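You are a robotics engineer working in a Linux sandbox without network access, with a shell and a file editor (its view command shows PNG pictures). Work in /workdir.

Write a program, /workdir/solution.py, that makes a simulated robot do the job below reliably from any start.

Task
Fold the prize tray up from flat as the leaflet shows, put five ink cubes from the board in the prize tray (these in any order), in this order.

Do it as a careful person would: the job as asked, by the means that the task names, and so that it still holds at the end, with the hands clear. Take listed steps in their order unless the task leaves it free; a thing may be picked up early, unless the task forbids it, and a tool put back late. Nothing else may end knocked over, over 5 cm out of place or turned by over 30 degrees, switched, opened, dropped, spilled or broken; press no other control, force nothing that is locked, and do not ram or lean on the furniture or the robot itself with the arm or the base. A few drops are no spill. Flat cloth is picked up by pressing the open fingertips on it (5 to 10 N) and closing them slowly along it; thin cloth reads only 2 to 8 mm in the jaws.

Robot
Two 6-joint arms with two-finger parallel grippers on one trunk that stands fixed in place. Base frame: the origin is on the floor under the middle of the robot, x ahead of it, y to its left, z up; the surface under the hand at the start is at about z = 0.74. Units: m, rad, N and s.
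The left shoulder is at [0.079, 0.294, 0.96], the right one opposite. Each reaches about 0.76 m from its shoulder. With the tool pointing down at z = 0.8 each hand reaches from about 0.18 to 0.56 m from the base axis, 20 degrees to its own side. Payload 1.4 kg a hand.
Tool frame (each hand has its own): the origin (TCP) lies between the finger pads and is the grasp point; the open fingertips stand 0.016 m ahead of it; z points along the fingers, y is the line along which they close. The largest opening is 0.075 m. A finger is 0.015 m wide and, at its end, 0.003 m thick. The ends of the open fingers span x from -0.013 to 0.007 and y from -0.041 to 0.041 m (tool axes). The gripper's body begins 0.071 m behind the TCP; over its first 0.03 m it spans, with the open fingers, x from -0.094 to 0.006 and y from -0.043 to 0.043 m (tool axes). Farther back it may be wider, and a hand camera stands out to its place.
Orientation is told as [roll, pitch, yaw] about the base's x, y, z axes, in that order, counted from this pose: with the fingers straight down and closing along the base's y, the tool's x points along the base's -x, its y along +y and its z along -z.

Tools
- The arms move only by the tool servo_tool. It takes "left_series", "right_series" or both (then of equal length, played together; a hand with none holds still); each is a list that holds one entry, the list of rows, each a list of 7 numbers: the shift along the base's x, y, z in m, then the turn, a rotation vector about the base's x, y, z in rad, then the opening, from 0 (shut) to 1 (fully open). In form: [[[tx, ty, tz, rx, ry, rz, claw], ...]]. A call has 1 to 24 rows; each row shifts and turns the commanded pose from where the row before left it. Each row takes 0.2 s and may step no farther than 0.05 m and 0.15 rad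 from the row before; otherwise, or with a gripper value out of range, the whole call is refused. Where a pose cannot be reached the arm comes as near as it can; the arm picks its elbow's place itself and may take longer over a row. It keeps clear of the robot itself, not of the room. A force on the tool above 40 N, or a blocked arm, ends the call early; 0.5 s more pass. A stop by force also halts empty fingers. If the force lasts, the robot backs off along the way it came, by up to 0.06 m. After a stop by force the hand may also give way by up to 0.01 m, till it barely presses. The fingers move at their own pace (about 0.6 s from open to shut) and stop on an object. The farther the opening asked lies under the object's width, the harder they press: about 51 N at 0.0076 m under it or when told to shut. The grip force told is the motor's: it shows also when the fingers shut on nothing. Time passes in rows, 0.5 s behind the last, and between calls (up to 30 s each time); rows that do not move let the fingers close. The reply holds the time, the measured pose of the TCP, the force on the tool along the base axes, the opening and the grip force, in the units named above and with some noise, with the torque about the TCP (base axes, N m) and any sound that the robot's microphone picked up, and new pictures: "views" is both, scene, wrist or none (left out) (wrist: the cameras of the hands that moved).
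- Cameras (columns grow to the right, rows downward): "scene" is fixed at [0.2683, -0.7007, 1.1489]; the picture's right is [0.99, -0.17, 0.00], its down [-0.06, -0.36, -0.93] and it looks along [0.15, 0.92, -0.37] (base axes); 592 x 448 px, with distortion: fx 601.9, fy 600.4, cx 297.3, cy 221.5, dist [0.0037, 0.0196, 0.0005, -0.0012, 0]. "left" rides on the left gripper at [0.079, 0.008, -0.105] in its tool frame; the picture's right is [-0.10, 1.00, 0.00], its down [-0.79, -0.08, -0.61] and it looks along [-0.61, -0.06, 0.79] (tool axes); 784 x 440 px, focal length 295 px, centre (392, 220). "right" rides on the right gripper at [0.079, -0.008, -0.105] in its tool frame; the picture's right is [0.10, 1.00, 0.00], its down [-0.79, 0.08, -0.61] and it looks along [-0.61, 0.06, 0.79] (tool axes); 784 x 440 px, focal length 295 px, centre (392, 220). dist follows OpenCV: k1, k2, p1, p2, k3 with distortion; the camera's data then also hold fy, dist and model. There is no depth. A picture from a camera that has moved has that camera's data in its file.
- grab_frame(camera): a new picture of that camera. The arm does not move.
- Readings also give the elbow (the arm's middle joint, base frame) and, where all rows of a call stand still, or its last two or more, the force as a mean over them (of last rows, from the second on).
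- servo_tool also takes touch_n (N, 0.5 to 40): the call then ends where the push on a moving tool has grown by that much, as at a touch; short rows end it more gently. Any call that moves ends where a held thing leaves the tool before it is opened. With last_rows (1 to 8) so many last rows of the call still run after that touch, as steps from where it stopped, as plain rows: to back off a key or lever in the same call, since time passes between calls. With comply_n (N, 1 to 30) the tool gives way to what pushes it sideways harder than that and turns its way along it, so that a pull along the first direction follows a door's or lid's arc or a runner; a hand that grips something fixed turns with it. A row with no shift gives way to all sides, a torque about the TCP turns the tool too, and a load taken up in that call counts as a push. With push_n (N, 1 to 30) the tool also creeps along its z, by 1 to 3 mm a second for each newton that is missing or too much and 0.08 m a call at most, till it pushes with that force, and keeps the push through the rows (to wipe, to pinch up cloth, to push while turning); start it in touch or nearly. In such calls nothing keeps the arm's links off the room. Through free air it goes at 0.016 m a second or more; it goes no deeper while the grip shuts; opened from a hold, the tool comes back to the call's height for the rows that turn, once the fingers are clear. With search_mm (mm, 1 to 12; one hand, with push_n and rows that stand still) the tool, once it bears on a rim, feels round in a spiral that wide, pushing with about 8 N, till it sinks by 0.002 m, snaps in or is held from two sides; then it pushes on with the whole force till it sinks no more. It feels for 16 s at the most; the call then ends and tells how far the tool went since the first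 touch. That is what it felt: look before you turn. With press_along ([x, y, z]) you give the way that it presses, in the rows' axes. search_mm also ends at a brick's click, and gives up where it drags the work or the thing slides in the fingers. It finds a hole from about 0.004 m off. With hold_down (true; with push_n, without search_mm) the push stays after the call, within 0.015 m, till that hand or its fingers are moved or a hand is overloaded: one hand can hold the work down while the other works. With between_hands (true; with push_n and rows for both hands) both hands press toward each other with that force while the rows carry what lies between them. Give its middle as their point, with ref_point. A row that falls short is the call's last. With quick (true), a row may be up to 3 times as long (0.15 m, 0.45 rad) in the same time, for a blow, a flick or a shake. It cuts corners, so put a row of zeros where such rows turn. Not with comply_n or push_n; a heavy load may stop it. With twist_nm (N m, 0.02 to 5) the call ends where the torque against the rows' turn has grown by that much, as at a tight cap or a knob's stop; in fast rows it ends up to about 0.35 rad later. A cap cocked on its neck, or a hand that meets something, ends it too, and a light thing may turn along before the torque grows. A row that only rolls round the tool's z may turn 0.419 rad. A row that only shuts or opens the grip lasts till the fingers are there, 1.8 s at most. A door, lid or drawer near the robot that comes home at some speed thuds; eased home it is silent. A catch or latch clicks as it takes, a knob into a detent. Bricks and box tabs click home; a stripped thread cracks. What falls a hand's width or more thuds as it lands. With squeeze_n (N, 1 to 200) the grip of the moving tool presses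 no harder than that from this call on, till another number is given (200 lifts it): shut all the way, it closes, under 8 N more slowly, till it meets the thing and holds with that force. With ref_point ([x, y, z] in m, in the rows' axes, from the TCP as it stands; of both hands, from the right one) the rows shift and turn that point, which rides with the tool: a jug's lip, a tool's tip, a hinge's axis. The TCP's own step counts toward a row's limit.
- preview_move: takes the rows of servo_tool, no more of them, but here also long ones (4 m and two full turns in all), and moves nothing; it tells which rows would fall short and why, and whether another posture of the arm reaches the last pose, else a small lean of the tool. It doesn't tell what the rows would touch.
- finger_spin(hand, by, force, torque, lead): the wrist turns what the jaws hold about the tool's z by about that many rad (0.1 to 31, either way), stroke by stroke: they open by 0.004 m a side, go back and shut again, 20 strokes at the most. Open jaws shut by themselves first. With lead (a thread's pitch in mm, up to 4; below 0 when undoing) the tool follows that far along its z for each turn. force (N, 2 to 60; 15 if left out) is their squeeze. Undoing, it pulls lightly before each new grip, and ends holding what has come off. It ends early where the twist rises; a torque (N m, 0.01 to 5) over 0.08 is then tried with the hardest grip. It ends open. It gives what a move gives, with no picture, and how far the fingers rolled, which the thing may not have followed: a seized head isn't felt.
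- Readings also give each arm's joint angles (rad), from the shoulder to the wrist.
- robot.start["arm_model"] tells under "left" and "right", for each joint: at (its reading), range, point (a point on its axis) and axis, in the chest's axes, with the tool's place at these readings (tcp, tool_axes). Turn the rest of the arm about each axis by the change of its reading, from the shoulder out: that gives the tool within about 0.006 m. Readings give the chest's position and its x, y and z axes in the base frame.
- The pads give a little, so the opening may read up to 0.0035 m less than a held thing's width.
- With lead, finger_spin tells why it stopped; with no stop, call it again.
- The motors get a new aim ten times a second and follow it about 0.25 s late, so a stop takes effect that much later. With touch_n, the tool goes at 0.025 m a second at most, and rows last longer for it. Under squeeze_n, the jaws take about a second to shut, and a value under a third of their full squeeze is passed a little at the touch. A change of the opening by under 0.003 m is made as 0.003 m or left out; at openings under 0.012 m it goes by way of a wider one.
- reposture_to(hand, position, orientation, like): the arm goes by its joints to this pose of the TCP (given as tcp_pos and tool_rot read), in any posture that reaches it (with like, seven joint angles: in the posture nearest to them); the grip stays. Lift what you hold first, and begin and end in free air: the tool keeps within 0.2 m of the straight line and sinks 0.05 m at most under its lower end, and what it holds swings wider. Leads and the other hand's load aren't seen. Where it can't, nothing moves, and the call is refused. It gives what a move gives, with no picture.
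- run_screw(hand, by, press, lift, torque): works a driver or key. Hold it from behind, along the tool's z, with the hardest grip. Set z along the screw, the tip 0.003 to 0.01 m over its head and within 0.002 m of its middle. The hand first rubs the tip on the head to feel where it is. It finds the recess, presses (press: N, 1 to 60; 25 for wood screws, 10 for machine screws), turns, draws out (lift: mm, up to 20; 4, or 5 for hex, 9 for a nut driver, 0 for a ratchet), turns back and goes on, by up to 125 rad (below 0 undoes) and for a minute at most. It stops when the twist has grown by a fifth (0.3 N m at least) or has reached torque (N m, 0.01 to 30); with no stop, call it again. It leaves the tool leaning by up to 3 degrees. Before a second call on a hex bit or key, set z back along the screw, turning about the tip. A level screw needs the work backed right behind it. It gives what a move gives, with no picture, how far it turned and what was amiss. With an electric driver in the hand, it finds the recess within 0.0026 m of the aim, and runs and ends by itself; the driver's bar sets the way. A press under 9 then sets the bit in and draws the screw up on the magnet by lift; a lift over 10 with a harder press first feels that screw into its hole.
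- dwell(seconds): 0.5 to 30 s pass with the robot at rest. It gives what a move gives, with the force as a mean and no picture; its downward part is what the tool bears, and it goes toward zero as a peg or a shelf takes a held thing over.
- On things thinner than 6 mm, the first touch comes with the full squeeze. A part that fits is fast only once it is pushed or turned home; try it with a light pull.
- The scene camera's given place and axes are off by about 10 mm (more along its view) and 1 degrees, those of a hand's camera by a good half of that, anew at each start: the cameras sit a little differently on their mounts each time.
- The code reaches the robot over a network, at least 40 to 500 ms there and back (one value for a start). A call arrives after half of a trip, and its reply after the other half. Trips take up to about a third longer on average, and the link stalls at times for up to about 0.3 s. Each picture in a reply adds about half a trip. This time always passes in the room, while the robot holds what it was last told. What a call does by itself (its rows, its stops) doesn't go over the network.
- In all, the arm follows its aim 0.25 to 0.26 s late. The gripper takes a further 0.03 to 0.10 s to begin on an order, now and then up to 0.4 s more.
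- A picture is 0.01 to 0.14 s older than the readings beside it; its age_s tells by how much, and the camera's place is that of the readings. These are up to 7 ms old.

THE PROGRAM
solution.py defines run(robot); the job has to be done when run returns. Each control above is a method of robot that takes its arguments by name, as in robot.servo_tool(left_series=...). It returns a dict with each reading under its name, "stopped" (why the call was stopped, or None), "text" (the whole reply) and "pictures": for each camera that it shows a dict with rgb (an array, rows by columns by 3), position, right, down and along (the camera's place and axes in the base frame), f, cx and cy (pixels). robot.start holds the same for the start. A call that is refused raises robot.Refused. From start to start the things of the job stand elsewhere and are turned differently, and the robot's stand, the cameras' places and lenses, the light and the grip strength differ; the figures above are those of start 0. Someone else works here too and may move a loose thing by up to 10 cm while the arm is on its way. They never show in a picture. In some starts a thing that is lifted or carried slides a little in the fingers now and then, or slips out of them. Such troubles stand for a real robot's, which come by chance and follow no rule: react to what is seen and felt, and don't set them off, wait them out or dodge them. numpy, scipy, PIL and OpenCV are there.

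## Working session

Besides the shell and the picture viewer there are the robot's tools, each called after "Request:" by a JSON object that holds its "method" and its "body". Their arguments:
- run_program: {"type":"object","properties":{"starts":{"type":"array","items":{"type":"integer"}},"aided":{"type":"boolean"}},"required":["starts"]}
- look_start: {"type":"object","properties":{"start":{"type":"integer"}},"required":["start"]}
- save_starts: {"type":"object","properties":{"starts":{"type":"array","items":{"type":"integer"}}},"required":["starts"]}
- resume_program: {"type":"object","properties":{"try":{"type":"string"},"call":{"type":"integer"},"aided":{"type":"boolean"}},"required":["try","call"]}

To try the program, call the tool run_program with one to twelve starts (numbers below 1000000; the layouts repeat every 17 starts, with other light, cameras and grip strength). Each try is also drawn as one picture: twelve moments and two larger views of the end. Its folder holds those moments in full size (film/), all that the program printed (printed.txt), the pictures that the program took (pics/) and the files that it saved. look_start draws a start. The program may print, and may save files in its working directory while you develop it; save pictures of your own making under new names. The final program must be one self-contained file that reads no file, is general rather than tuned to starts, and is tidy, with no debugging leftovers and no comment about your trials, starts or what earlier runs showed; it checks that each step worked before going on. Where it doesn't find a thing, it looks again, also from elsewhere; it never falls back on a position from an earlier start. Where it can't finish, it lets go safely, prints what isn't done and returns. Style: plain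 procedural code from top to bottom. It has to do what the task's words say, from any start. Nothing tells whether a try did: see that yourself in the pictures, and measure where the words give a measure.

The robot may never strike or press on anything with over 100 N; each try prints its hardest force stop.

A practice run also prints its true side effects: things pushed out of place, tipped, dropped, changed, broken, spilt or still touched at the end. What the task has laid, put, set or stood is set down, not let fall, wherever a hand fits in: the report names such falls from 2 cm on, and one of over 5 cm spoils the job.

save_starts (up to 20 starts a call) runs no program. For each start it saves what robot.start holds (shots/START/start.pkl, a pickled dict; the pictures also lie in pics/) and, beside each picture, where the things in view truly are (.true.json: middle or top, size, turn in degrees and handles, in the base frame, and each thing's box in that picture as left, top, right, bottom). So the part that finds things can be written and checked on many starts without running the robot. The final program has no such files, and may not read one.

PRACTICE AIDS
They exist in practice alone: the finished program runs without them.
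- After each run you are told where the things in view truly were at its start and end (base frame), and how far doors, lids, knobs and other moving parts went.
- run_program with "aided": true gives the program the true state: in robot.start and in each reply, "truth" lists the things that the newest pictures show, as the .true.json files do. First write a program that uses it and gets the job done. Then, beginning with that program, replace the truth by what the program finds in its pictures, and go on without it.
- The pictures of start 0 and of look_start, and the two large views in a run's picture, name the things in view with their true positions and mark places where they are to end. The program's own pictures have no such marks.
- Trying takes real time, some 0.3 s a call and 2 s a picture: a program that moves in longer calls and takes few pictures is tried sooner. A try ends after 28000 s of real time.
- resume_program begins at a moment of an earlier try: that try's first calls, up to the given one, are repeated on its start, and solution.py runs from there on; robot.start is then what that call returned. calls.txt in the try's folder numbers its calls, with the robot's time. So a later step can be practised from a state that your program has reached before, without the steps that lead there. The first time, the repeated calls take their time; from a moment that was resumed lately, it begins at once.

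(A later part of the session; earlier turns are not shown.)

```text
truly, at the start (base frame, m): prize tray middle [0.402, 0.265, 0.741], turned -87.0 degrees; ink cube middle [0.511, -0.068, 0.76], turned -93.0 degrees; prize tray inside top [0.406, 0.265, 0.742], turned -87.0 degrees; ink cube middle [0.436, -0.02, 0.76], turned -101.0 degrees; ink cube middle [0.347, -0.089, 0.76], turned -102.0 degrees; ink cube middle [0.427, -0.098, 0.76], turned -95.0 degrees; ink cube middle [0.356, -0.011, 0.76], turned -94.0 degrees; board middle [0.431, -0.059, 0.745], turned -97.0 degrees; prize tray front wall middle [0.317, 0.26, 0.741], turned to 0.0 degrees (shut 90.0, open 0.0); prize tray right front ear middle [0.325, 0.139, 0.741], turned to 0.0 degrees (shut 90.0, open 0.0); prize tray right outer wall middle [0.409, 0.147, 0.741], turned to 0.0 degrees (shut 90.0, open 0.0); prize tray right wall top middle [0.41, 0.123, 0.741], turned to 0.0 degrees (shut 90.0, open 0.0); prize tray right inner wall middle [0.411, 0.099, 0.741], turned to 0.0 degrees (shut 90.0, open 0.0); prize tray left front ear middle [0.311, 0.381, 0.741], turned to 0.0 degrees (shut 90.0, open 0.0); prize tray back wall middle [0.487, 0.27, 0.741], turned to 0.0 degrees (shut 90.0, open 0.0); prize tray left outer wall middle [0.395, 0.383, 0.741], turned to 0.0 degrees (shut 90.0, open 0.0)
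truly, at the end (base frame, m): prize tray middle [0.415, 0.237, 0.741], turned 91.0 degrees; ink cube middle [0.436, 0.286, 0.752], turned 1.0 degrees; prize tray inside top [0.411, 0.237, 0.742], turned 91.0 degrees; ink cube middle [0.385, 0.283, 0.752], turned 91.0 degrees; ink cube middle [0.435, 0.239, 0.752], turned 2.0 degrees; ink cube middle [0.384, 0.239, 0.752], turned -90.0 degrees; ink cube middle [0.436, 0.192, 0.752], turned -88.0 degrees; prize tray right wall top middle [0.413, 0.331, 0.785], turned to 87.7 degrees (shut 90.0, open 0.0); prize tray right back ear middle [0.377, 0.33, 0.762], turned to 89.6 degrees (shut 90.0, open 0.0); prize tray right outer wall middle [0.413, 0.333, 0.763], turned to 89.4 degrees (shut 90.0, open 0.0); prize tray right inner wall middle [0.413, 0.329, 0.764], turned to 92.2 degrees (shut 90.0, open 0.0); prize tray back wall middle [0.351, 0.236, 0.763], turned to 89.4 degrees (shut 90.0, open 0.0); leaf-stamped t-shirt middle [0.498, -0.306, 0.77], its own corners (two of the hem, then the upper outer ends) [[0.517, -0.258, 0.742], [0.512, -0.323, 0.741], [0.515, -0.39, 0.741], [0.459, -0.244, 0.741]], the middle of its top edge [0.487, -0.359, 0.767], 21% lying open; prize tray front wall middle [0.478, 0.239, 0.763], turned to 89.7 degrees (shut 90.0, open 0.0); folded yellow t-shirt middle [0.45, -0.615, 0.771], turned -89.0 degrees; prize tray left wall top middle [0.417, 0.144, 0.785], turned to 87.5 degrees (shut 90.0, open 0.0)
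truly, parts that move: prize tray front wall turns from 90 (shut) to 0 (open) degrees: 0 at the start, 0 to 138.5 on the way, 89.7 at the end; prize tray right front ear turns from 90 (shut) to 0 (open) degrees: 0 at the start, -2.7 to 149.8 on the way, 89.6 at the end; prize tray right outer wall turns from 90 (shut) to 0 (open) degrees: 0 at the start, -0.3 to 90.2 on the way, 89.4 at the end; prize tray right wall top turns from 90 (shut) to 0 (open) degrees: 0 at the start, -1.8 to 119.1 on the way, 87.7 at the end; prize tray right inner wall turns from 90 (shut) to 0 (open) degrees: 0 at the start, -0.1 to 112.9 on the way, 92.2 at the end; prize tray left front ear turns from 90 (shut) to 0 (open) degrees: 0 at the start, -2.7 to 152.9 on the way, 89.6 at the end; prize tray back wall turns from 90 (shut) to 0 (open) degrees: 0 at the start, 0 to 143.8 on the way, 89.4 at the end; prize tray left outer wall turns from 90 (shut) to 0 (open) degrees: 0 at the start, -0.2 to 93 on the way, 89.4 at the end
The tray is folded and latched, and the five ink cubes are in it.

start 65: the program ran to its end; ended at 1619 s after 768 calls; force stops 2, the hardest at 40 N; side effects: none; picture: runs/073_start65/film.png
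truly, at the start (base frame, m): prize tray middle [0.51, 0.075, 0.741], turned -82.0 degrees; ink cube middle [0.506, -0.315, 0.76], turned 86.0 degrees; prize tray inside top [0.513, 0.075, 0.742], turned -82.0 degrees; ink cube middle [0.586, -0.315, 0.76], turned 93.0 degrees; ink cube middle [0.506, -0.237, 0.76], turned 92.0 degrees; ink cube middle [0.586, -0.237, 0.76], turned 85.0 degrees; ink cube middle [0.426, -0.276, 0.76], turned 94.0 degrees; prize tray front wall middle [0.425, 0.063, 0.741], turned to 0.0 degrees (shut 90.0, open 0.0); prize tray right front ear middle [0.443, -0.057, 0.741], turned to 0.0 degrees (shut 90.0, open 0.0); prize tray left front ear middle [0.409, 0.183, 0.741], turned to 0.0 degrees (shut 90.0, open 0.0); board middle [0.506, -0.276, 0.745], turned 90.0 degrees; prize tray right outer wall middle [0.526, -0.042, 0.741], turned to 0.0 degrees (shut 90.0, open 0.0); prize tray right wall top middle [0.529, -0.066, 0.741], turned to 0.0 degrees (shut 90.0, open 0.0); prize tray right inner wall middle [0.533, -0.09, 0.741], turned to 0.0 degrees (shut 90.0, open 0.0); prize tray left outer wall middle [0.493, 0.192, 0.741], turned to 0.0 degrees (shut 90.0, open 0.0); prize tray left wall top middle [0.49, 0.216, 0.741], turned to 0.0 degrees (shut 90.0, open 0.0)
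truly, at the end (base frame, m): prize tray middle [0.392, 0.095, 0.741], turned 90.0 degrees; ink cube middle [0.414, 0.148, 0.752], turned -179.0 degrees; prize tray inside top [0.388, 0.095, 0.742], turned 90.0 degrees; ink cube middle [0.366, 0.146, 0.752], turned -180.0 degrees; ink cube middle [0.415, 0.1, 0.752], turned 180.0 degrees; ink cube middle [0.367, 0.093, 0.752], turned 179.0 degrees; ink cube middle [0.41, 0.05, 0.752], turned -179.0 degrees; prize tray right wall top middle [0.391, 0.189, 0.785], turned to 89.7 degrees (shut 90.0, open 0.0); prize tray right back ear middle [0.355, 0.189, 0.762], turned to 89.6 degrees (shut 90.0, open 0.0); prize tray right outer wall middle [0.391, 0.191, 0.763], turned to 89.4 degrees (shut 90.0, open 0.0); prize tray right inner wall middle [0.391, 0.187, 0.763], turned to 90.5 degrees (shut 90.0, open 0.0); prize tray right front ear middle [0.427, 0.189, 0.761], turned to 89.6 degrees (shut 90.0, open 0.0); leaf-stamped t-shirt middle [0.548, -0.456, 0.77], its own corners (two of the hem, then the upper outer ends) [[0.567, -0.408, 0.742], [0.562, -0.473, 0.741], [0.565, -0.54, 0.741], [0.509, -0.394, 0.741]], the middle of its top edge [0.537, -0.509, 0.766], 21% lying open; board middle [0.506, -0.276, 0.745], turned 90.0 degrees; prize tray back wall middle [0.328, 0.095, 0.763], turned to 89.4 degrees (shut 90.0, open 0.0); prize tray front wall middle [0.455, 0.096, 0.763], turned to 90.6 degrees (shut 90.0, open 0.0)
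truly, parts that move: prize tray front wall turns from 90 (shut) to 0 (open) degrees: 0 at the start, 0 to 141.1 on the way, 90.6 at the end; prize tray right front ear turns from 90 (shut) to 0 (open) degrees: 0 at the start, -7.5 to 150 on the way, 89.6 at the end; prize tray left front ear turns from 90 (shut) to 0 (open) degrees: 0 at the start, -7.5 to 153.7 on the way, 89.6 at the end; prize tray right outer wall turns from 90 (shut) to 0 (open) degrees: 0 at the start, -0.2 to 90.1 on the way, 89.4 at the end; prize tray right wall top turns from 90 (shut) to 0 (open) degrees: 0 at the start, -1 to 122.1 on the way, 89.7 at the end; prize tray right inner wall turns from 90 (shut) to 0 (open) degrees: 0 at the start, -3.5 to 107.5 on the way, 90.5 at the end; prize tray left outer wall turns from 90 (shut) to 0 (open) degrees: 0 at the start, -0.3 to 90.4 on the way, 89.4 at the end; prize tray left wall top turns from 90 (shut) to 0 (open) degrees: 0 at the start, -1.3 to 88 on the way, 86.9 at the end
The tray is folded and latched, and the five ink cubes are in it.

start 66: the program ran to its end; ended at 2250 s after 1107 calls; force stops 4, the hardest at 40 N; side effects: none; picture: runs/073_start66/film.png
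truly, at the start (base frame, m): prize tray middle [0.394, 0.043, 0.741], turned -112.0 degrees; ink cube middle [0.418, -0.206, 0.76], turned 106.0 degrees; prize tray inside top [0.398, 0.042, 0.742], turned -112.0 degrees; ink cube middle [0.35, -0.263, 0.76], turned 108.0 degrees; ink cube middle [0.495, -0.186, 0.76], turned 99.0 degrees; ink cube middle [0.515, -0.261, 0.76], turned 107.0 degrees; ink cube middle [0.437, -0.281, 0.76], turned 100.0 degrees; prize tray front wall middle [0.315, 0.076, 0.741], turned to 0.0 degrees (shut 90.0, open 0.0); prize tray right front ear middle [0.271, -0.037, 0.741], turned to 0.0 degrees (shut 90.0, open 0.0); prize tray right outer wall middle [0.35, -0.066, 0.741], turned to 0.0 degrees (shut 90.0, open 0.0); prize tray right wall top middle [0.341, -0.088, 0.741], turned to 0.0 degrees (shut 90.0, open 0.0); prize tray left front ear middle [0.362, 0.187, 0.741], turned to 0.0 degrees (shut 90.0, open 0.0); prize tray right inner wall middle [0.332, -0.111, 0.741], turned to 0.0 degrees (shut 90.0, open 0.0); prize tray left outer wall middle [0.439, 0.153, 0.741], turned to 0.0 degrees (shut 90.0, open 0.0); prize tray back wall middle [0.474, 0.011, 0.741], turned to 0.0 degrees (shut 90.0, open 0.0); prize tray right back ear middle [0.427, -0.101, 0.741], turned to 0.0 degrees (shut 90.0, open 0.0)
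truly, at the end (base frame, m): prize tray middle [0.383, 0.106, 0.741], turned 91.0 degrees; ink cube middle [0.407, 0.162, 0.752], turned 162.0 degrees; prize tray inside top [0.379, 0.106, 0.742], turned 91.0 degrees; ink cube middle [0.358, 0.16, 0.752], turned -179.0 degrees; ink cube middle [0.406, 0.112, 0.752], turned -177.0 degrees; ink cube middle [0.357, 0.105, 0.752], turned -179.0 degrees; ink cube middle [0.405, 0.064, 0.752], turned -179.0 degrees; prize tray right wall top middle [0.381, 0.2, 0.785], turned to 89.0 degrees (shut 90.0, open 0.0); leaf-stamped t-shirt middle [0.498, -0.456, 0.77], its own corners (two of the hem, then the upper outer ends) [[0.517, -0.408, 0.742], [0.512, -0.473, 0.741], [0.515, -0.54, 0.741], [0.459, -0.394, 0.741]], the middle of its top edge [0.487, -0.509, 0.767], 21% lying open; board middle [0.428, -0.244, 0.745], turned 104.0 degrees; prize tray right outer wall middle [0.381, 0.202, 0.763], turned to 89.4 degrees (shut 90.0, open 0.0); prize tray right inner wall middle [0.381, 0.197, 0.764], turned to 91.2 degrees (shut 90.0, open 0.0); prize tray back wall middle [0.319, 0.105, 0.763], turned to 89.4 degrees (shut 90.0, open 0.0); prize tray front wall middle [0.446, 0.107, 0.763], turned to 90.6 degrees (shut 90.0, open 0.0); prize tray left wall top middle [0.385, 0.012, 0.785], turned to 96.2 degrees (shut 90.0, open 0.0); folded yellow t-shirt middle [0.45, -0.765, 0.771], turned -89.0 degrees
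truly, parts that move: prize tray front wall turns from 90 (shut) to 0 (open) degrees: 0 at the start, 0 to 140.7 on the way, 90.6 at the end; prize tray right front ear turns from 90 (shut) to 0 (open) degrees: 0 at the start, -6.8 to 151.2 on the way, 89.6 at the end; prize tray right outer wall turns from 90 (shut) to 0 (open) degrees: 0 at the start, -0.2 to 90.5 on the way, 89.4 at the end; prize tray right wall top turns from 90 (shut) to 0 (open) degrees: 0 at the start, -1.6 to 130.8 on the way, 89 at the end; prize tray left front ear turns from 90 (shut) to 0 (open) degrees: 0 at the start, -6.8 to 152.3 on the way, 89.6 at the end; prize tray right inner wall turns from 90 (shut) to 0 (open) degrees: 0 at the start, -7.5 to 104.4 on the way, 91.2 at the end; prize tray left outer wall turns from 90 (shut) to 0 (open) degrees: 0 at the start, -0.2 to 90.5 on the way, 89.4 at the end; prize tray back wall turns from 90 (shut) to 0 (open) degrees: 0 at the start, 0 to 145 on the way, 89.4 at the end
The tray is folded and latched, and the five ink cubes are in it.

start 67: the program ran to its end; ended at 2144 s after 1166 calls; force stops 1, the hardest at 40 N; side effects: none; picture: runs/073_start67/film.png
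truly, at the start (base frame, m): prize tray middle [0.427, 0.168, 0.741], turned -28.0 degrees; ink cube middle [0.418, -0.197, 0.76], turned -97.0 degrees; prize tray inside top [0.428, 0.171, 0.742], turned -28.0 degrees; ink cube middle [0.43, -0.12, 0.76], turned -103.0 degrees; ink cube middle [0.503, -0.171, 0.76], turned -95.0 degrees; ink cube middle [0.339, -0.185, 0.76], turned -104.0 degrees; ink cube middle [0.351, -0.108, 0.76], turned -96.0 degrees; prize tray front wall middle [0.386, 0.092, 0.741], turned to 0.0 degrees (shut 90.0, open 0.0); board middle [0.424, -0.159, 0.745], turned -99.0 degrees; prize tray left front ear middle [0.28, 0.151, 0.741], turned to 0.0 degrees (shut 90.0, open 0.0); prize tray left outer wall middle [0.322, 0.223, 0.741], turned to 0.0 degrees (shut 90.0, open 0.0); prize tray left wall top middle [0.301, 0.235, 0.741], turned to 0.0 degrees (shut 90.0, open 0.0); prize tray right front ear middle [0.494, 0.037, 0.741], turned to 0.0 degrees (shut 90.0, open 0.0); prize tray left inner wall middle [0.28, 0.246, 0.741], turned to 0.0 degrees (shut 90.0, open 0.0); prize tray right outer wall middle [0.531, 0.112, 0.741], turned to 0.0 degrees (shut 90.0, open 0.0); prize tray back wall middle [0.467, 0.243, 0.741], turned to -0.0 degrees (shut 90.0, open 0.0)
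truly, at the end (base frame, m): prize tray middle [0.402, 0.151, 0.741], turned 90.0 degrees; ink cube middle [0.426, 0.2, 0.752], turned -89.0 degrees; prize tray inside top [0.398, 0.151, 0.742], turned 90.0 degrees; ink cube middle [0.38, 0.199, 0.752], turned -90.0 degrees; ink cube middle [0.425, 0.152, 0.752], turned -89.0 degrees; ink cube middle [0.377, 0.152, 0.752], turned 0.0 degrees; ink cube middle [0.423, 0.104, 0.752], turned 0.0 degrees; prize tray right wall top middle [0.402, 0.244, 0.785], turned to 86.2 degrees (shut 90.0, open 0.0); leaf-stamped t-shirt middle [0.498, -0.406, 0.77], its own corners (two of the hem, then the upper outer ends) [[0.517, -0.358, 0.742], [0.512, -0.423, 0.741], [0.515, -0.49, 0.741], [0.459, -0.344, 0.741]], the middle of its top edge [0.487, -0.459, 0.767], 21% lying open; prize tray right outer wall middle [0.402, 0.247, 0.763], turned to 89.4 degrees (shut 90.0, open 0.0); prize tray right inner wall middle [0.402, 0.241, 0.764], turned to 92.8 degrees (shut 90.0, open 0.0); prize tray back wall middle [0.339, 0.15, 0.763], turned to 90.4 degrees (shut 90.0, open 0.0); board middle [0.424, -0.159, 0.745], turned -99.0 degrees; prize tray front wall middle [0.466, 0.151, 0.763], turned to 89.4 degrees (shut 90.0, open 0.0); folded yellow t-shirt middle [0.45, -0.715, 0.771], turned -89.0 degrees; folded yellow t-shirt middle [0.46, -0.711, 0.75], turned -91.0 degrees
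truly, parts that move: prize tray front wall turns from 90 (shut) to 0 (open) degrees: 0 at the start, 0 to 141.5 on the way, 89.4 at the end; prize tray left front ear turns from 90 (shut) to 0 (open) degrees: 0 at the start, -8.4 to 152.1 on the way, 89.6 at the end; prize tray left outer wall turns from 90 (shut) to 0 (open) degrees: 0 at the start, -0.2 to 90.3 on the way, 89.4 at the end; prize tray left wall top turns from 90 (shut) to 0 (open) degrees: 0 at the start, -3.1 to 113 on the way, 95.6 at the end; prize tray right front ear turns from 90 (shut) to 0 (open) degrees: 0 at the start, -8.4 to 149.8 on the way, 89.5 at the end; prize tray left inner wall turns from 90 (shut) to 0 (open) degrees: 0 at the start, -0.1 to 107 on the way, 83.5 at the end; prize tray right outer wall turns from 90 (shut) to 0 (open) degrees: 0 at the start, -0.2 to 90.6 on the way, 89.4 at the end; prize tray back wall turns from 90 (shut) to 0 (open) degrees: -0 at the start, -0 to 146.3 on the way, 90.4 at the end
Trying again, as an end wall has not latched.
Trying again, as an end wall has not latched.
Trying again, as an end wall has not latched.
Trying again, as an end wall has not latched.
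Trying again, as an end wall has not latched.
The tray is folded and latched, and the five ink cubes are in it.
```

```bash
cd /workdir; wc -l a_base.py b_arm.py c_see.py d_fold.py e_cubes.py f_run.py dev.py; cat f_run.py; cat mk.sh; cat h.sh; cat res.sh
```

```text
  104 a_base.py
  216 b_arm.py
  406 c_see.py
  467 d_fold.py
  283 e_cubes.py
   47 f_run.py
   55 dev.py
 1578 total
# ---------------------------------------------------------------- the job

def clear_hands(hands):
    """Set a held cube down, let go of everything else and move both hands out of the way."""
    for hand, release in zip(hands, (withdraw, release_floor)):
        for step in (put_back, release, park):
            try:
                if not hand['parked']:
                    step(hand)
            except (ValueError, hand['robot'].Refused) as trouble:
                print('The %s hand has trouble getting clear: %s.' % (hand['name'], trouble))
                crash()  # DEV


def persist(hands, step, *arguments):
    """Try a step several times, with the hands taken away in between; each step goes on from what it then sees."""
    for tries_left in range(5, -1, -1):
        try:
            return step(*arguments)
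        except (ValueError, hands[0]['robot'].Refused) as trouble:
            crash()  # DEV
            if not tries_left:
                raise
            print('Trying again, as %s.' % trouble)
            clear_hands(hands)


def run(robot):
    hands = left, right = make_hand(robot, 'left'), make_hand(robot, 'right')
    undone = 'The tray is not folded and the ink cubes are not in it'
    try:
        tray = persist(hands, survey, left, right)
        save_state('cal', left, right, tray)  # DEV
        persist(hands, raise_long_walls, left, tray)
        save_state('walls', left, right, tray)  # DEV
        first = left_end(tray)
        for end in (first, -first):
            persist(hands, fold_end, left, right, tray, end)
            save_state('end%d' % (1 + (end != first)), left, right, tray)  # DEV
        undone = 'The tray is folded, but not all of the ink cubes are in it'
        DEV['cubes'] = True  # DEV
        persist(hands, fill_tray, hands, tray)
        print('The tray is folded and latched, and the five ink cubes are in it.')
        say('DONE', DEV['n'])  # DEV
    except (ValueError, robot.Refused) as trouble:
        print('%s: %s.' % (undone, trouble))
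    clear_hands(hands)
#!/bin/bash
cd /workdir; for f in a_base.py b_arm.py c_see.py d_fold.py e_cubes.py f_run.py dev.py "$@"; do cat $f; echo; echo; done > solution.py; python3 -m py_compile solution.py
#!/bin/bash
# h.sh [from] [to] [exclude]: newest run(s), compact, stale marked
cd /workdir; b=$(ls runs | sort | tail -1); awk -v a=${1:-0} -v b=${2:-99999} '$1 ~ /^[0-9]+$/ {n=$1} n>=a && n<=b' runs/${R:-$b}/out.txt | grep -v "ear down\| up \| start \|^$ ${3:+\|$3}" | sed -E 's/STOP stopped in row ([0-9]+) \((left|right) hand\): (.{22}).*\|/STOP\1 \3 |/; s/ l at [0-9,-]+ / /; s/\(([0-9-]+)\)/\1?/g; s/ ([lr])be:(89|90)\?? [lr]fe:(89|90)\?? [lr]iw:9[0-9]\?? [lr]ow:(89|90)\?? [lr]wt:8[3-9]\??/ \1OK/; s/ H(1[5-9]|2[0-2]) / /; s/\| [0-9]+,[0-9-]+,[0-9-]+/|/; s/ [a-z]+:-[0-9]+\??//g; s/ [bf]w:[0-9]+\?//g; s/  +/ /g' | cut -c1-${W:-150}
#!/bin/bash
# res.sh pattern [width] : grep the newest batch
cd /workdir; b=$(ls runs | sort | tail -1 | cut -d_ -f1); for d in $(ls -d runs/${b}_* | sort -t t -k3 -n); do echo "## $d"; grep -E "$1" $d/out.txt | cut -c1-${2:-170} | tail -${3:-200}; done
```

```bash
cd /workdir; cat d_fold.py
```

```text
# ---------------------------------------------------------------- moving the tray

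def awkwardness(tray, centres, end):
    """How badly each place suits the tray, with the given end to the left and still to be folded."""
    near = 0.075 if min(tray['wall'].values()) > 60 else 0.118
    back = 0.12 if is_closed(tray, -end) else 0.2
    needs = np.array([(-0.06, -back, 4), (0, -back, 4), (0.06, -back, 4), (0.125, -0.1, 2), (0.125, 0.1, 2), (-near, -0.05, 1),
                      (-near, 0.05, 1), (-0.045, 0.15, 0.5), (0.045, 0.15, 0.5), (0, 0.2, 0.1)])
    lack = np.maximum(0, 0.008 - room_at(tray, centres[:, None, :2] + needs[:, :2]))
    x, y = centres[:, 0], centres[:, 1]
    out_of_reach = np.maximum(0, 0.35 - x) + np.maximum(0, np.hypot(x - 0.079, y + 0.294) - 0.66)
    return lack @ needs[:, 2] + 3 * out_of_reach + 0.15 * np.abs(x - 0.385) + 0.08 * np.abs(y - 0.15)


def best_place(tray, end):
    """The best place for the tray, and how much worse its present one is."""
    centres = plane(np.arange(0.34, 0.47, 0.005), np.arange(-0.05, 0.35, 0.005), TABLE['c'][2]).reshape(-1, 3)
    cost = awkwardness(tray, centres, end)
    return centres[np.argmin(cost)], awkwardness(tray, tray['c'][None], end)[0] - cost.min()


def drag(hand, tray, goal):
    """Draw the flat blank toward a place with the fingertips pressed lightly on it."""
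    shift = tray['T'].T @ (goal - tray['c'])
    along = yawed(heading(shift)) @ X
    spot = 0.04 * along + CARD * UP
    R = leaning(tray['T'].T @ X, 12) @ tray['T'].T @ DOWN
    if travel(hand, spot + 0.06 * UP, R, 0.05, views='wrist') and still_there(hand, tray) and place(hand, spot + 0.006 * UP, R):
        glide(hand, [(spot,), (None, None, None, -5 * UP), (None, None, None, 3 * along - 5 * UP), (spot + shift + 0.012 * along,), ()],
              step=0.008, tag='dragged')
        glide(hand, [(pose(hand)[0], None, None, 0 * UP), (pose(hand)[0] + 0.06 * UP,)], tag='drag off')


def carry(hand, tray, goal, turn):
    """Take the tray by a long wall, slide it to a place and turn it there as far as the wrist allows."""
    shift = tray['T'].T @ (goal - tray['c'])
    stages = [(0 * X, 0), (shift / 2, 0), (shift, 0)] + [(shift, a) for a in np.linspace(0, turn, int(abs(turn) / 10) + 2)[1:]]
    ways = []
    for side, along, s in itertools.product([side for side in (-1, 1) if tray['wall'][side] > 60], (0, -0.05, 0.05), (1, -1)):
        wall = tray['wall'][side]
        R = leaning(side * X, 4 if along else wall - 90) @ facing(s * Y)
        way, worst = [], 0.3
        for offset, angle in stages:
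            stage = offset + yawed(angle) @ wall_point(side, wall, 0.02, along), yawed(angle) @ R
            spare = min(margin(hand, *stage), margin(hand, stage[0] + 0.055 * UP, stage[1]))
            if spare < 0.08:
                break
            way, worst = way + [stage], min(worst, spare)
        ways.append((len(way) + worst - 5 * abs(along), way))
    way = max(ways, key=lambda option: option[0], default=(0, []))[1]
    if len(way) < 2:
        raise ValueError('no long wall of the tray is within reach')
    p, R = way[0]
    if not (travel(hand, p - 0.055 * R[:, 2], R, 0.03, views='wrist', squeeze_n=200) and still_there(hand, tray) and place(hand, p, R)):
        return
    if glide(hand, [(None, None, 0.0), (), ()], squeeze_n=30, tag='wall gripped') and hand['width'] < 0.006:
        glide(hand, [(point + 0.004 * UP, axes) for point, axes in way] + [way[-1], ()], step=0.015, tag='carried %d' % len(way))
    p, R = pose(hand)
    glide(hand, [(None, None, 0.03), (), (), (p - 0.05 * R[:, 2],)], mode='free', squeeze_n=200, tag='let go')
    if len(way) > 2:
        expect_move(tray, way[0], (p, R))


def expect_move(tray, before, after):
    """Take the tray to have gone along with the hand, until the next look."""
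    turn = yawed(heading((after[1] @ before[1].T)[:, 0]))
    shift = (after[0] - turn @ before[0]) * [1, 1, 0]
    tray.update(c=tray['c'] + tray['T'] @ shift, T=tray['T'] @ turn)


def settle(hand, tray, end):
    """Bring the tray to a good place with the given end to the left. True if it had to be moved."""
    for moves in range(7):
        turn = (90 - heading(end * tray['T'][:, 1]) + 240) % 360 - 240  # a half turn swings that end past the robot's side
        goal, gain = best_place(tray, end if abs(turn) < 120 else -end)  # it slides before it turns
        if abs(turn) < 15 and gain < (0.015 if moves in (1, 2) else 0.03):
            return moves > 0
        say('-- settle', goal, gain, turn)  # DEV
        carry(hand, tray, goal, turn)
        look(hand, tray, 0 * X, Y)
    raise ValueError('the tray does not let itself be moved')


# ---------------------------------------------------------------- folding with one hand
# One finger pins the card to the table while the other bends a flap. A 'pinch' holds the pinned spot,
# the direction 'out' from there to the other finger, and the tool's upright axes.

# Ways to catch the edge of a flap that lies flat, tried in turn: twist, press, steps of (roll, squeeze).
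CATCHES = [((12, 4), 19, [(-2, 13)]),
           ((12, 4), 20, [(-2, 14), (-5, 4), (-0.5, 4), (-0.5, 11)]),
           ((0, 0), 18, [(-2.5, 15)]),
           ((12, 2), 18, [(-3.5, 14), (-6, 4), (-2, 4), (-1.5, 9)])]


def pin_tip(pinch, width):
    return TIP - np.sign(pinch['upright'][:, 1] @ pinch['out']) * width / 2 * Y


def pinch_pose(pinch, roll, width):
    """Place and axes of the tool when it is rolled about the pinning fingertip, which lifts the other one."""
    R = leaning(pinch['out'], roll) @ pinch['upright']
    return pinch['spot'] + 0.003 * max(0, sin(roll)) * UP - R @ pin_tip(pinch, width), R


def note_spot(hand, pinch):
    pinch['spot'] = np.r_[pose(hand, pin_tip(pinch, hand['width']))[0][:2], CARD]


def plan_pinch(hand, hinge, out, inset, most, aside=0.0, twist=(0, 0)):
    """The pinch, inset from a hinge, in the posture that can roll farthest; 'top' tells how far, up to 'most'.

    A twist (pitch, yaw) stands each finger on one corner and lets that corner of the free finger lead.
    """
    options = []
    for k, flip in ((1, 1), (-1, 1), (1, -1), (-1, -1)):
        along = k * np.cross(UP, out)
        turn = yawed(-k * flip * twist[1]) @ about(out, np.radians(k * flip * twist[0]))
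        pinch = dict(spot=hinge - inset * out - aside * along + CARD * UP, out=yawed(-k * flip * twist[1]) @ out,
                     upright=turn @ facing(along), hinge=hinge, top=-1)
        p, R = pinch_pose(pinch, -4, OPEN)
        if margin(hand, p + 0.06 * UP, R, TCP) > 0.07:
            for roll in np.linspace(0, most, 10):
                if margin(hand, *pinch_pose(pinch, roll, 0.065), TCP) < 0.07:
                    break
                pinch['top'] = roll
        options.append((pinch['top'] + 3 * flip - 2 * np.linalg.norm(rotation_vector(pinch['upright'] @ pose(hand)[1].T)), pinch))
    return max(options, key=lambda option: option[0])[1]


def land(hand, tray, pinch, roll, press, width=OPEN, back=0.0):
    """Come down on the spot and pin it; with 'back', from that far inward, pushing an overhanging flap out of the way."""
    p, R = pinch_pose(pinch, roll, width)
    way = [(p - inward * pinch['out'] + height * UP,) for inward, height in ((back, 0.043), (min(back, 0.01), 0.043), (-0.004, 0.033))]
    done = (travel(hand, p - back * pinch['out'] + 0.06 * UP, R, width, TCP, views='wrist', squeeze_n=200) and still_there(hand, tray)
            and (not back or glide(hand, way + [()], TCP, step=0.008, tag='pushed out'))
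            and place(hand, p + 0.006 * UP, R, width, TCP, step=0.012 if back else 0.03)
            and glide(hand, [(p,), (None, None, None, -press * UP)], TCP, step=0.005))
    note_spot(hand, pinch)
    return done


def leave(hand, pinch, width=OPEN):
    """Let the flap spring back while the card is still pinned, then lift off."""
    if hand['push'][2] > -1:
        return glide(hand, [(None, None, width), (), (pose(hand)[0] + 0.03 * UP,)], mode='free', squeeze_n=200)
    roll = np.degrees(rotation_vector(pose(hand)[1] @ pinch['upright'].T) @ np.cross(pinch['out'], UP))
    hand['opening'] = hand['width']
    note_spot(hand, pinch)
    way = [(*pinch_pose(pinch, roll, w), w, -8 * UP) for w in np.linspace(hand['width'], width, int(abs(width - hand['width']) / 0.01) + 2)]
    return glide(hand, way + [(), (way[-1][0] + 0.05 * UP, None, None, 0 * UP)], TCP, squeeze_n=200)


def lift_flap(hand, tray, hinge, out, length, rest, deepest, most, aside=0.0):
    """Catch a low flap's edge on the free finger's pad and roll the hand, which bends the flap some way up."""
    tray['tries'] += 1
    twist, press, steps = CATCHES[tray['tries'] % len(CATCHES)] if rest < 8 else ((0, 0), 20, [(-1.5, 12)])
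    reach, height = (length, 0) if rest < 8 else (length * cos(rest), length * sin(rest))
    inset = min(deepest, 0.0675 - reach)
    pinch = plan_pinch(hand, hinge, out, inset, most, aside, twist)
    if land(hand, tray, pinch, steps[0][0], press, min(OPEN, inset + reach + 0.008)):
        width = (hinge - pinch['spot']) @ pinch['out'] + reach
        for roll, squeeze in steps:
            hand['opening'] = max(width - 0.014, reach - 0.004)
            if not glide(hand, [pinch_pose(pinch, roll, width), ()] + [()] * (len(steps) == 1), TCP, squeeze_n=squeeze):
                break
            if roll == steps[0][0]:
                note_spot(hand, pinch)
            width = hand['width']
        else:
            DEV['lift'] = 'LIFT v%d rest %.1f %s x%.0f w%.1f g%.0f' % (tray['tries'] % len(CATCHES), rest, 'end' if aside else 'wall', (tray['T'] @ out)[0], width * 1000, hand['grip'])  # DEV
            note_spot(hand, pinch)
            angles = np.arange(heading([reach, height]), 125)
            ahead, above = width - reach + length * cos(angles), length * sin(angles)
            span = np.hypot(ahead, above)
            rolls = np.degrees(np.arctan2(above, ahead) - np.arcsin(np.minimum(1, height / span)))
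            widths = np.sqrt(np.maximum(0, span ** 2 - height ** 2))
            top = min(pinch['top'], np.interp(60, angles - rolls, rolls))
            hand['opening'] = np.interp(top, rolls, widths) - 0.012
            push = -press * UP - 3.5 * (rest >= 8) * out
            glide(hand, [(*pinch_pose(pinch, roll, np.interp(roll, rolls, widths)), None, push) for roll in np.linspace(0, top, int(top / 7) + 2)[1:]],
                  TCP, turn=0.14, tag=DEV['lift'] + ' rolled %d' % top)
    leave(hand, pinch)


def fold_wall(hand, tray, side, peak, radius):
    """Close the jaws on a steep long wall, so that the free fingertip bends it past square to the peak angle."""
    pinch = wall_pinch(hand, side, tray['wall'][side])
    if land(hand, tray, pinch, 3, 20):
        inset = (pinch['hinge'] - pinch['spot']) @ pinch['out']
        way = [(*pinch_pose(pinch, 5, 0.068), 0.068)]
        for angle in np.arange(peak, 79, -12)[::-1]:
            roll = min(pinch['top'], heading([inset + radius * cos(angle) + CARD * sin(angle), radius * sin(angle) - CARD * cos(angle)]))
            width = min(0.066, (inset * sin(angle) + CARD) / sin(angle - roll))
            way.append((*pinch_pose(pinch, roll, width), width))
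        if peak > 150:  # rolling back presses the wall farther down
            way.append(pinch_pose(pinch, 14, width))
        glide(hand, way + [()], TCP, squeeze_n=25, turn=0.07, tag='folded %d in%.0f' % (peak, inset * 1000))
    leave(hand, pinch)


def wall_pinch(hand, side, rest):
    return plan_pinch(hand, side * WALL_HINGE * X, side * X, min(0.046, 0.0675 - WALL * cos(rest)), 36)


def bend_wall(hand, tray, side):
    """One stroke that brings a long wall nearer to upright."""
    rest = tray['wall'][side]
    if rest < 45:
        lift_flap(hand, tray, side * WALL_HINGE * X, side * X, WALL, rest, 0.046, 36)
    elif rest < 65:
        fold_wall(hand, tray, side, 142, 0.026)
    else:
        fold_wall(hand, tray, side, 158, 0.031)
    look(hand, tray, side * WALL_HINGE * X, side * X)


def ear_way(hand, tray, side, end, peak):
    """The way on which the shut fingertips sweep an ear round to the peak angle; None if it is out of reach."""
    wall, start = tray['wall'][side], tray['ear'][side, end] - 28
    angles = np.r_[np.linspace(start, peak, int((peak - start) / 14) + 2), peak]
    pushes = [-side * cos(angle) * X - end * sin(angle) * Y for angle in angles]
    points = [wall_point(side, wall, 0.013, end * (EAR_HINGE + 0.036), angle) - 0.006 * push for angle, push in zip(angles, pushes)]
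    for lean, yaw in ((12, 0), (12, -20), (12, 20), (0, 0), (0, -25), (0, 25), (22, -20), (22, 20)):
        R = leaning(-end * Y, lean) @ yawed(yaw) @ facing(end * Y)
        if all(margin(hand, point + up * UP, R) > 0.08 for point, up in ((points[0], 0.07), (points[0], 0), (points[-1], 0.07))):
            return [(point, R, 0.0, 0.7 * push) for point, push in zip(points, pushes)]
    return None


def bend_ear(hand, tray, side, end, peak):
    way = ear_way(hand, tray, side, end, peak)
    if not way:
        raise ValueError('an ear is out of reach')
    p, R = way[0][:2]
    if travel(hand, p + 0.05 * UP, R, 0.0, squeeze_n=200) and place(hand, p + 0.04 * UP, R) and glide(hand, [(p,), ()], step=0.012, touch_n=12, tag='ear down'):
        glide(hand, way[1:], step=0.012, tag='ear swept %d' % peak)
        glide(hand, [(way[-4][0] + 0.02 * UP, None, None, 0 * UP), (way[-5][0] + 0.06 * UP,)], step=0.015)
    else:
        glide(hand, [(pose(hand)[0] + 0.06 * UP,)], mode='free')


def crease_top(hand, tray, end):
    """Press the inner wall flat on the free pad and roll, which breaks the second crease of the narrow top.

    False if the inner wall was still too low to slide up the pad.
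    """
    out, slid = end * Y, True
    pinch = plan_pinch(hand, END_HINGE * out, out, -0.027, 16, -0.003)
    overhang = (pinch['spot'] - end_point(end, *tray['end'][end], 0.0, OUTER + TOP + INNER)) @ out
    if land(hand, tray, pinch, 5, 24, 0.066, max(0, overhang + 0.015)):
        flush = 0.049 - (pinch['spot'] - pinch['hinge']) @ out
        way = [(*pinch_pose(pinch, roll, w), w) for roll, w in np.linspace((6, 0.066), (2, flush + 0.004), 7)[1:]]
        slid = not glide(hand, way + [(), ()], TCP, squeeze_n=12, tag='near %.0f' % (flush * 1000)) or hand['width'] < flush + 0.011
        hand['opening'] = max(0.006, flush - 0.011)
        for roll, less, inward in ((0, 0.001, 3), (9, 0.003, 6), (15, 0.006, 6)):
            if not (slid and hand['push'][2] < -1 and glide(hand, [(*pinch_pose(pinch, roll, flush - less), None, -23 * UP - inward * out), (), ()],
                                                            TCP, squeeze_n=16, tag='top %d' % roll)):
                break
    leave(hand, pinch)
    return slid


# ---------------------------------------------------------------- closing an end with both hands

def hold_floor(hand, tray, end):
    """Set the shut fingertips on the floor near the other end, leaning away from the end that is being closed."""
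    hand['frame'] = tray
    for lean in (26, 32, 38):
        along = 0.076 - WALL * sin(lean) / cos(lean) if is_closed(tray, -end) else 0.066
        spot = -along * end * Y + CARD * UP
        R = leaning(yawed(-25) @ (end * Y), lean) @ facing(end * X)
        if min(margin(hand, spot, R), margin(hand, spot - 0.07 * R[:, 2], R)) > 0.15:
            return (any(travel(hand, spot - 0.07 * R[:, 2], R, 0.0, views='wrist', squeeze_n=200) and still_there(hand, tray) for _ in range(2))
                    and place(hand, spot + 0.007 * UP, R) and glide(hand, [(spot,), (None, None, None, -15 * UP)], step=0.005, tag='hold %d' % lean))
    raise ValueError('the right hand cannot reach the tray')


def still_presses(holder):
    """Whether the holding hand's push lasts; a stop of the other hand ends it."""
    take_readings(holder, holder['robot'].dwell(seconds=0.5))
    log(holder, holder['reply'], '', TIP, None)  # DEV
    if holder['reply']['right_wrist_force'][2] < 10:
        say('dropped', holder['reply']['right_wrist_force'])  # DEV
        forget_command(holder)
    return holder['push'][2] < -1


def release_floor(holder):
    if still_presses(holder):
        glide(holder, [(None, None, None, 0 * UP), ()], tag='unloaded')
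    for _ in range(4):
        p, R = pose(holder)
        if p[2] > 0.05:
            break
        glide(holder, [(p + 0.03 * UP - 0.02 * (p[2] > 0.015) * R[:, 2],), ()], step=0.015, mode='free', tag='released')
    park(holder)


def erect(hand, tray, end):
    """Grip the inner wall and pull the outer wall up by it."""
    upright = upright_for(hand, end * END_HINGE * Y + 0.03 * UP, Y)

    def grip(outer, curl):
        return end_point(end, outer, curl, 0.0, OUTER + TOP + 0.022), leaning(end * Y, np.clip(outer + curl - 90, -20, 20)) @ upright

    p, R = grip(*tray['end'][end])
    if not (travel(hand, p - 0.05 * R[:, 2], R, 0.03, height=0.11, squeeze_n=200) and place(hand, p, R, tag='start')
            and glide(hand, [(None, None, 0.0), ()], squeeze_n=30, tag='gripped')):
        return
    for outer, top, total in ((30, 62, 102), (55, 80, 105), (70, 90, 108), (80, 95, 110), (45, 75, 110)):
        s, h = np.array([[cos(a), sin(a)] for a in (outer, top, total)]).T @ [OUTER, TOP, 0.022]
        stage = np.array([0, end * (END_HINGE + s), h + CARD / 2]), leaning(end * Y, total - 90) @ upright
        if not glide(hand, [stage, ()], step=0.005, mode='follow' if outer != 45 else 'free', tag='raised %d' % outer):
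            break
    p, R = pose(hand)
    glide(hand, [(None, None, 0.05), (), (), (p - 0.03 * R[:, 2],), (p + 0.06 * UP, upright)], mode='free', squeeze_n=200, tag='away')


def tuck(hand, tray, end):
    """One finger pushes the outer wall upright while the other rolls the inner wall over the ears and down inside them."""
    upright = upright_for(hand, end * END_HINGE * Y + 0.03 * UP, Y)
    pinch = dict(out=-end * Y, upright=upright)

    def outer_tip(outside, height, lean, width, press=0):
        R = leaning(-end * Y, lean) @ upright
        p = np.array([0, end * (END_HINGE + outside / 1000), height / 1000]) - R @ pin_tip(pinch, width / 1000)
        return p, R, width / 1000, press * (0.6 * end * Y - UP)

    lean = next((lean for lean in (38, 34) if all(margin(hand, *outer_tip(*spot, lean, 40)[:2], TCP) > 0.08 for spot in ((75, 28), (7, 37)))), 30)
    if not (travel(hand, *outer_tip(75, 75, 30, 40)[:3], TCP, height=0.11, squeeze_n=200) and place(hand, *outer_tip(75, 28, lean, 40)[:3], TCP, tag='start')):
        return False
    for stage in ((42, 28, lean, 40), (24, 29.5, lean, 40), (13.5, 34.5, lean, 38), (9, 36, lean, 35), (11, 34, 22, 31, 3.5),
                  (11, 32, 10, 26, 1.5), (6, 30, 0, 21), (4, 26, 0, 17), (3.5, 20, 0, 13)):
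        goal = outer_tip(*stage)
        glide(hand, [goal, ()], TCP, step=0.006, mode='follow', squeeze_n=20, tag='tuck %d %d %d' % stage[:3])
        if 'force' in (hand['reply']['stopped'] or '') or pose(hand, TCP)[0][2] > goal[0][2] + 0.016:  # the inner wall rests on the ears
            return False
    return True


def latch(hand, end):
    """Squeeze the double wall, which brings the tabs over their slots, then slide down it to drive them in."""
    upright = upright_for(hand, end * END_HINGE * Y + 0.03 * UP, Y)
    spot, heard = end * (END_HINGE - 0.003) * Y, hand['clicks']
    for height, squeeze in ((0.02, 13), (0.03, 14), (0.03, 17)):
        if hand['clicks'] >= heard + 2:
            break
        if height > 0.02:
            let_go(hand, 0.013)
            place(hand, spot + (height + 0.004) * UP, upright, 0.013, tag='up')
        for force in (squeeze, 32):
            if hand['width'] > 0.0068:
                glide(hand, [(spot + height * UP, None, 0.0), (), (), ()], squeeze_n=force, tag='shut %d' % force)
        if not 0.004 < hand['width'] < 0.012:
            break
        for drop in (0.006, 0.013):
            if hand['clicks'] < heard + 2:
                glide(hand, [(), (spot + (height - drop) * UP, None, None, -1.45 * squeeze * UP), ()], squeeze_n=squeeze, tag='slid')


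def press_top(hand, end, inset):
    """Press on the top of an end wall whose tabs stand in their slots but have not clicked."""
    spot = end * (END_HINGE - inset) * Y + (OUTER + 0.003) * UP
    R = max((yawed(yaw) @ upright_for(hand, spot, Y) for yaw in (-50, 50)), key=lambda R: margin(hand, spot, R))
    if travel(hand, spot + 0.03 * UP, R, 0.0, squeeze_n=200) and place(hand, spot + 0.006 * UP, R):
        glide(hand, [(spot,), (None, None, None, -22 * UP), ()], step=0.005, tag='top pressed')
    glide(hand, [(None, None, None, 0 * UP), (spot + 0.04 * UP,)])


def close_end(hand, tray, end):
    """Push the end wall upright, roll the inner wall over and latch it. False if that didn't get past the ears."""
    passed = tuck(hand, tray, end)
    if passed:
        latch(hand, end)
    withdraw(hand)
    return passed


# ---------------------------------------------------------------- the leaflet's steps

def left_end(tray):
    return 1 if tray['T'][1, 1] > 0 else -1


def wall_ease(hand, tray, side):
    """How far the hand can roll at a long wall; not at all where it would meet the robot's body."""
    if (tray['c'] + side * 0.08 * tray['T'][:, 0])[0] < 0.26:
        return 0
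    return min(wall_pinch(hand, side, rest)['top'] for rest in (0, 60))


def raise_long_walls(hand, tray):
    look(hand, tray, 0 * X, Y)
    end, folds, drags = left_end(tray), {-1: 0, 1: 0}, 0
    for _ in range(120):
        ease = {side: wall_ease(hand, tray, side) for side in (-1, 1) if tray['wall'][side] < np.interp(folds[side], (2, 3, 8), (85, 76, 70))}
        if not ease:
            return
        side = max(ease, key=lambda side: ease[side] + tray['wall'][side] // 10 - 0.1 * side * end)
        if tray['wall'][-side] > 60:
            settle(hand, tray, end)
        elif ease[side] < min(27, 40 - 3 * drags):
            goal = best_place(tray, end)[0] - 0.015 * np.clip(drags - 1, 0, 3) * X
            say('-- drag', ease, goal)  # DEV
            drag(hand, tray, np.maximum(goal, [0.37, -1, 0]))
            look(hand, tray, 0 * X, Y)
            drags += 1
            continue
        folds[side] += tray['wall'][side] > 60
        bend_wall(hand, tray, side)
    raise ValueError('a long wall does not stay up')


def is_closed(tray, end):
    return tray['clicks'][end] >= 2


def work_on_end(hand, holder, tray, end):
    """Stroke by stroke: ears in, inner wall and top creased, end wall up, inner wall over and latched."""
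    strokes, inner, steep = [], 44, 42
    look(hand, tray, end * 0.12 * Y, end * Y, [end])
    while not is_closed(tray, end) and len(strokes) < 50 and max(strokes.count(stroke) for stroke in ('tuck', 'jam', 'press')) < 4:
        if not still_presses(holder):
            glide(holder, [(None, None, None, -15 * UP)], tag='press')
        heard, (outer, curl) = hand['clicks'], tray['end'][end]
        side = min((-1, 1), key=lambda side: tray['ear'][side, end])
        if outer < 15 and curl < 25 and tray['ear'][side, end] < 72:
            stroke = side
            bend_ear(hand, tray, side, end, min(160, 149 + 5 * strokes.count(side)))
        elif outer < 26 and curl < steep:
            stroke = 'lift'
            lift_flap(hand, tray, end * (END_HINGE + OUTER + TOP / 2) * Y, end * Y, INNER + TOP / 2, curl, 0.013 if curl < 8 else 0.019, 28, 0.012)
        elif outer > 80:
            stroke = 'press'
            press_top(hand, end, (0.005, 0.008, 0.002, 0.011)[strokes.count(stroke)])
        elif strokes[-2:] == ['tuck'] * 2 or curl < inner + 40 and strokes[-4:] != ['crease'] * 4 and not {'erect', 'tuck', 'jam'} & set(strokes[-1:]):
            stroke = 'crease'
            steep = steep if crease_top(hand, tray, end) else min(54, curl + 4)
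        elif outer < 26:
            stroke = 'erect'
            erect(hand, tray, end)
        else:
            save_state('tuck%d_%d' % (end, DEV['n']), hand, holder, tray)  # DEV
            stroke = 'tuck' if close_end(hand, tray, end) else 'jam'
        strokes.append(stroke)
        tray['clicks'][end] += hand['clicks'] - heard
        look(hand, tray, end * 0.12 * Y, end * Y, [end])
        if stroke == 'lift':
            inner = max(44, tray['end'][end][1])


def fold_end(left, right, tray, end):
    """Turn the tray so that an end lies to the left, and close that end while the right hand holds the floor."""
    if is_closed(tray, end):
        return
    look(left, tray, 0 * X, Y)
    settle(left, tray, end)
    for side in (-1, 1):
        if tray['wall'][side] < 70 and not is_closed(tray, -end):
            bend_wall(left, tray, side)
    travel(left, end * 0.17 * Y + 0.12 * UP, upright_for(left, end * 0.12 * Y, Y), OPEN)
    if hold_floor(right, tray, end):
        save_state('held%d_%d' % (end, DEV['n']), left, right, tray)  # DEV
        work_on_end(left, right, tray, end)
    if not is_closed(tray, end):
        raise ValueError('an end wall has not latched')
    release_floor(right)
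```

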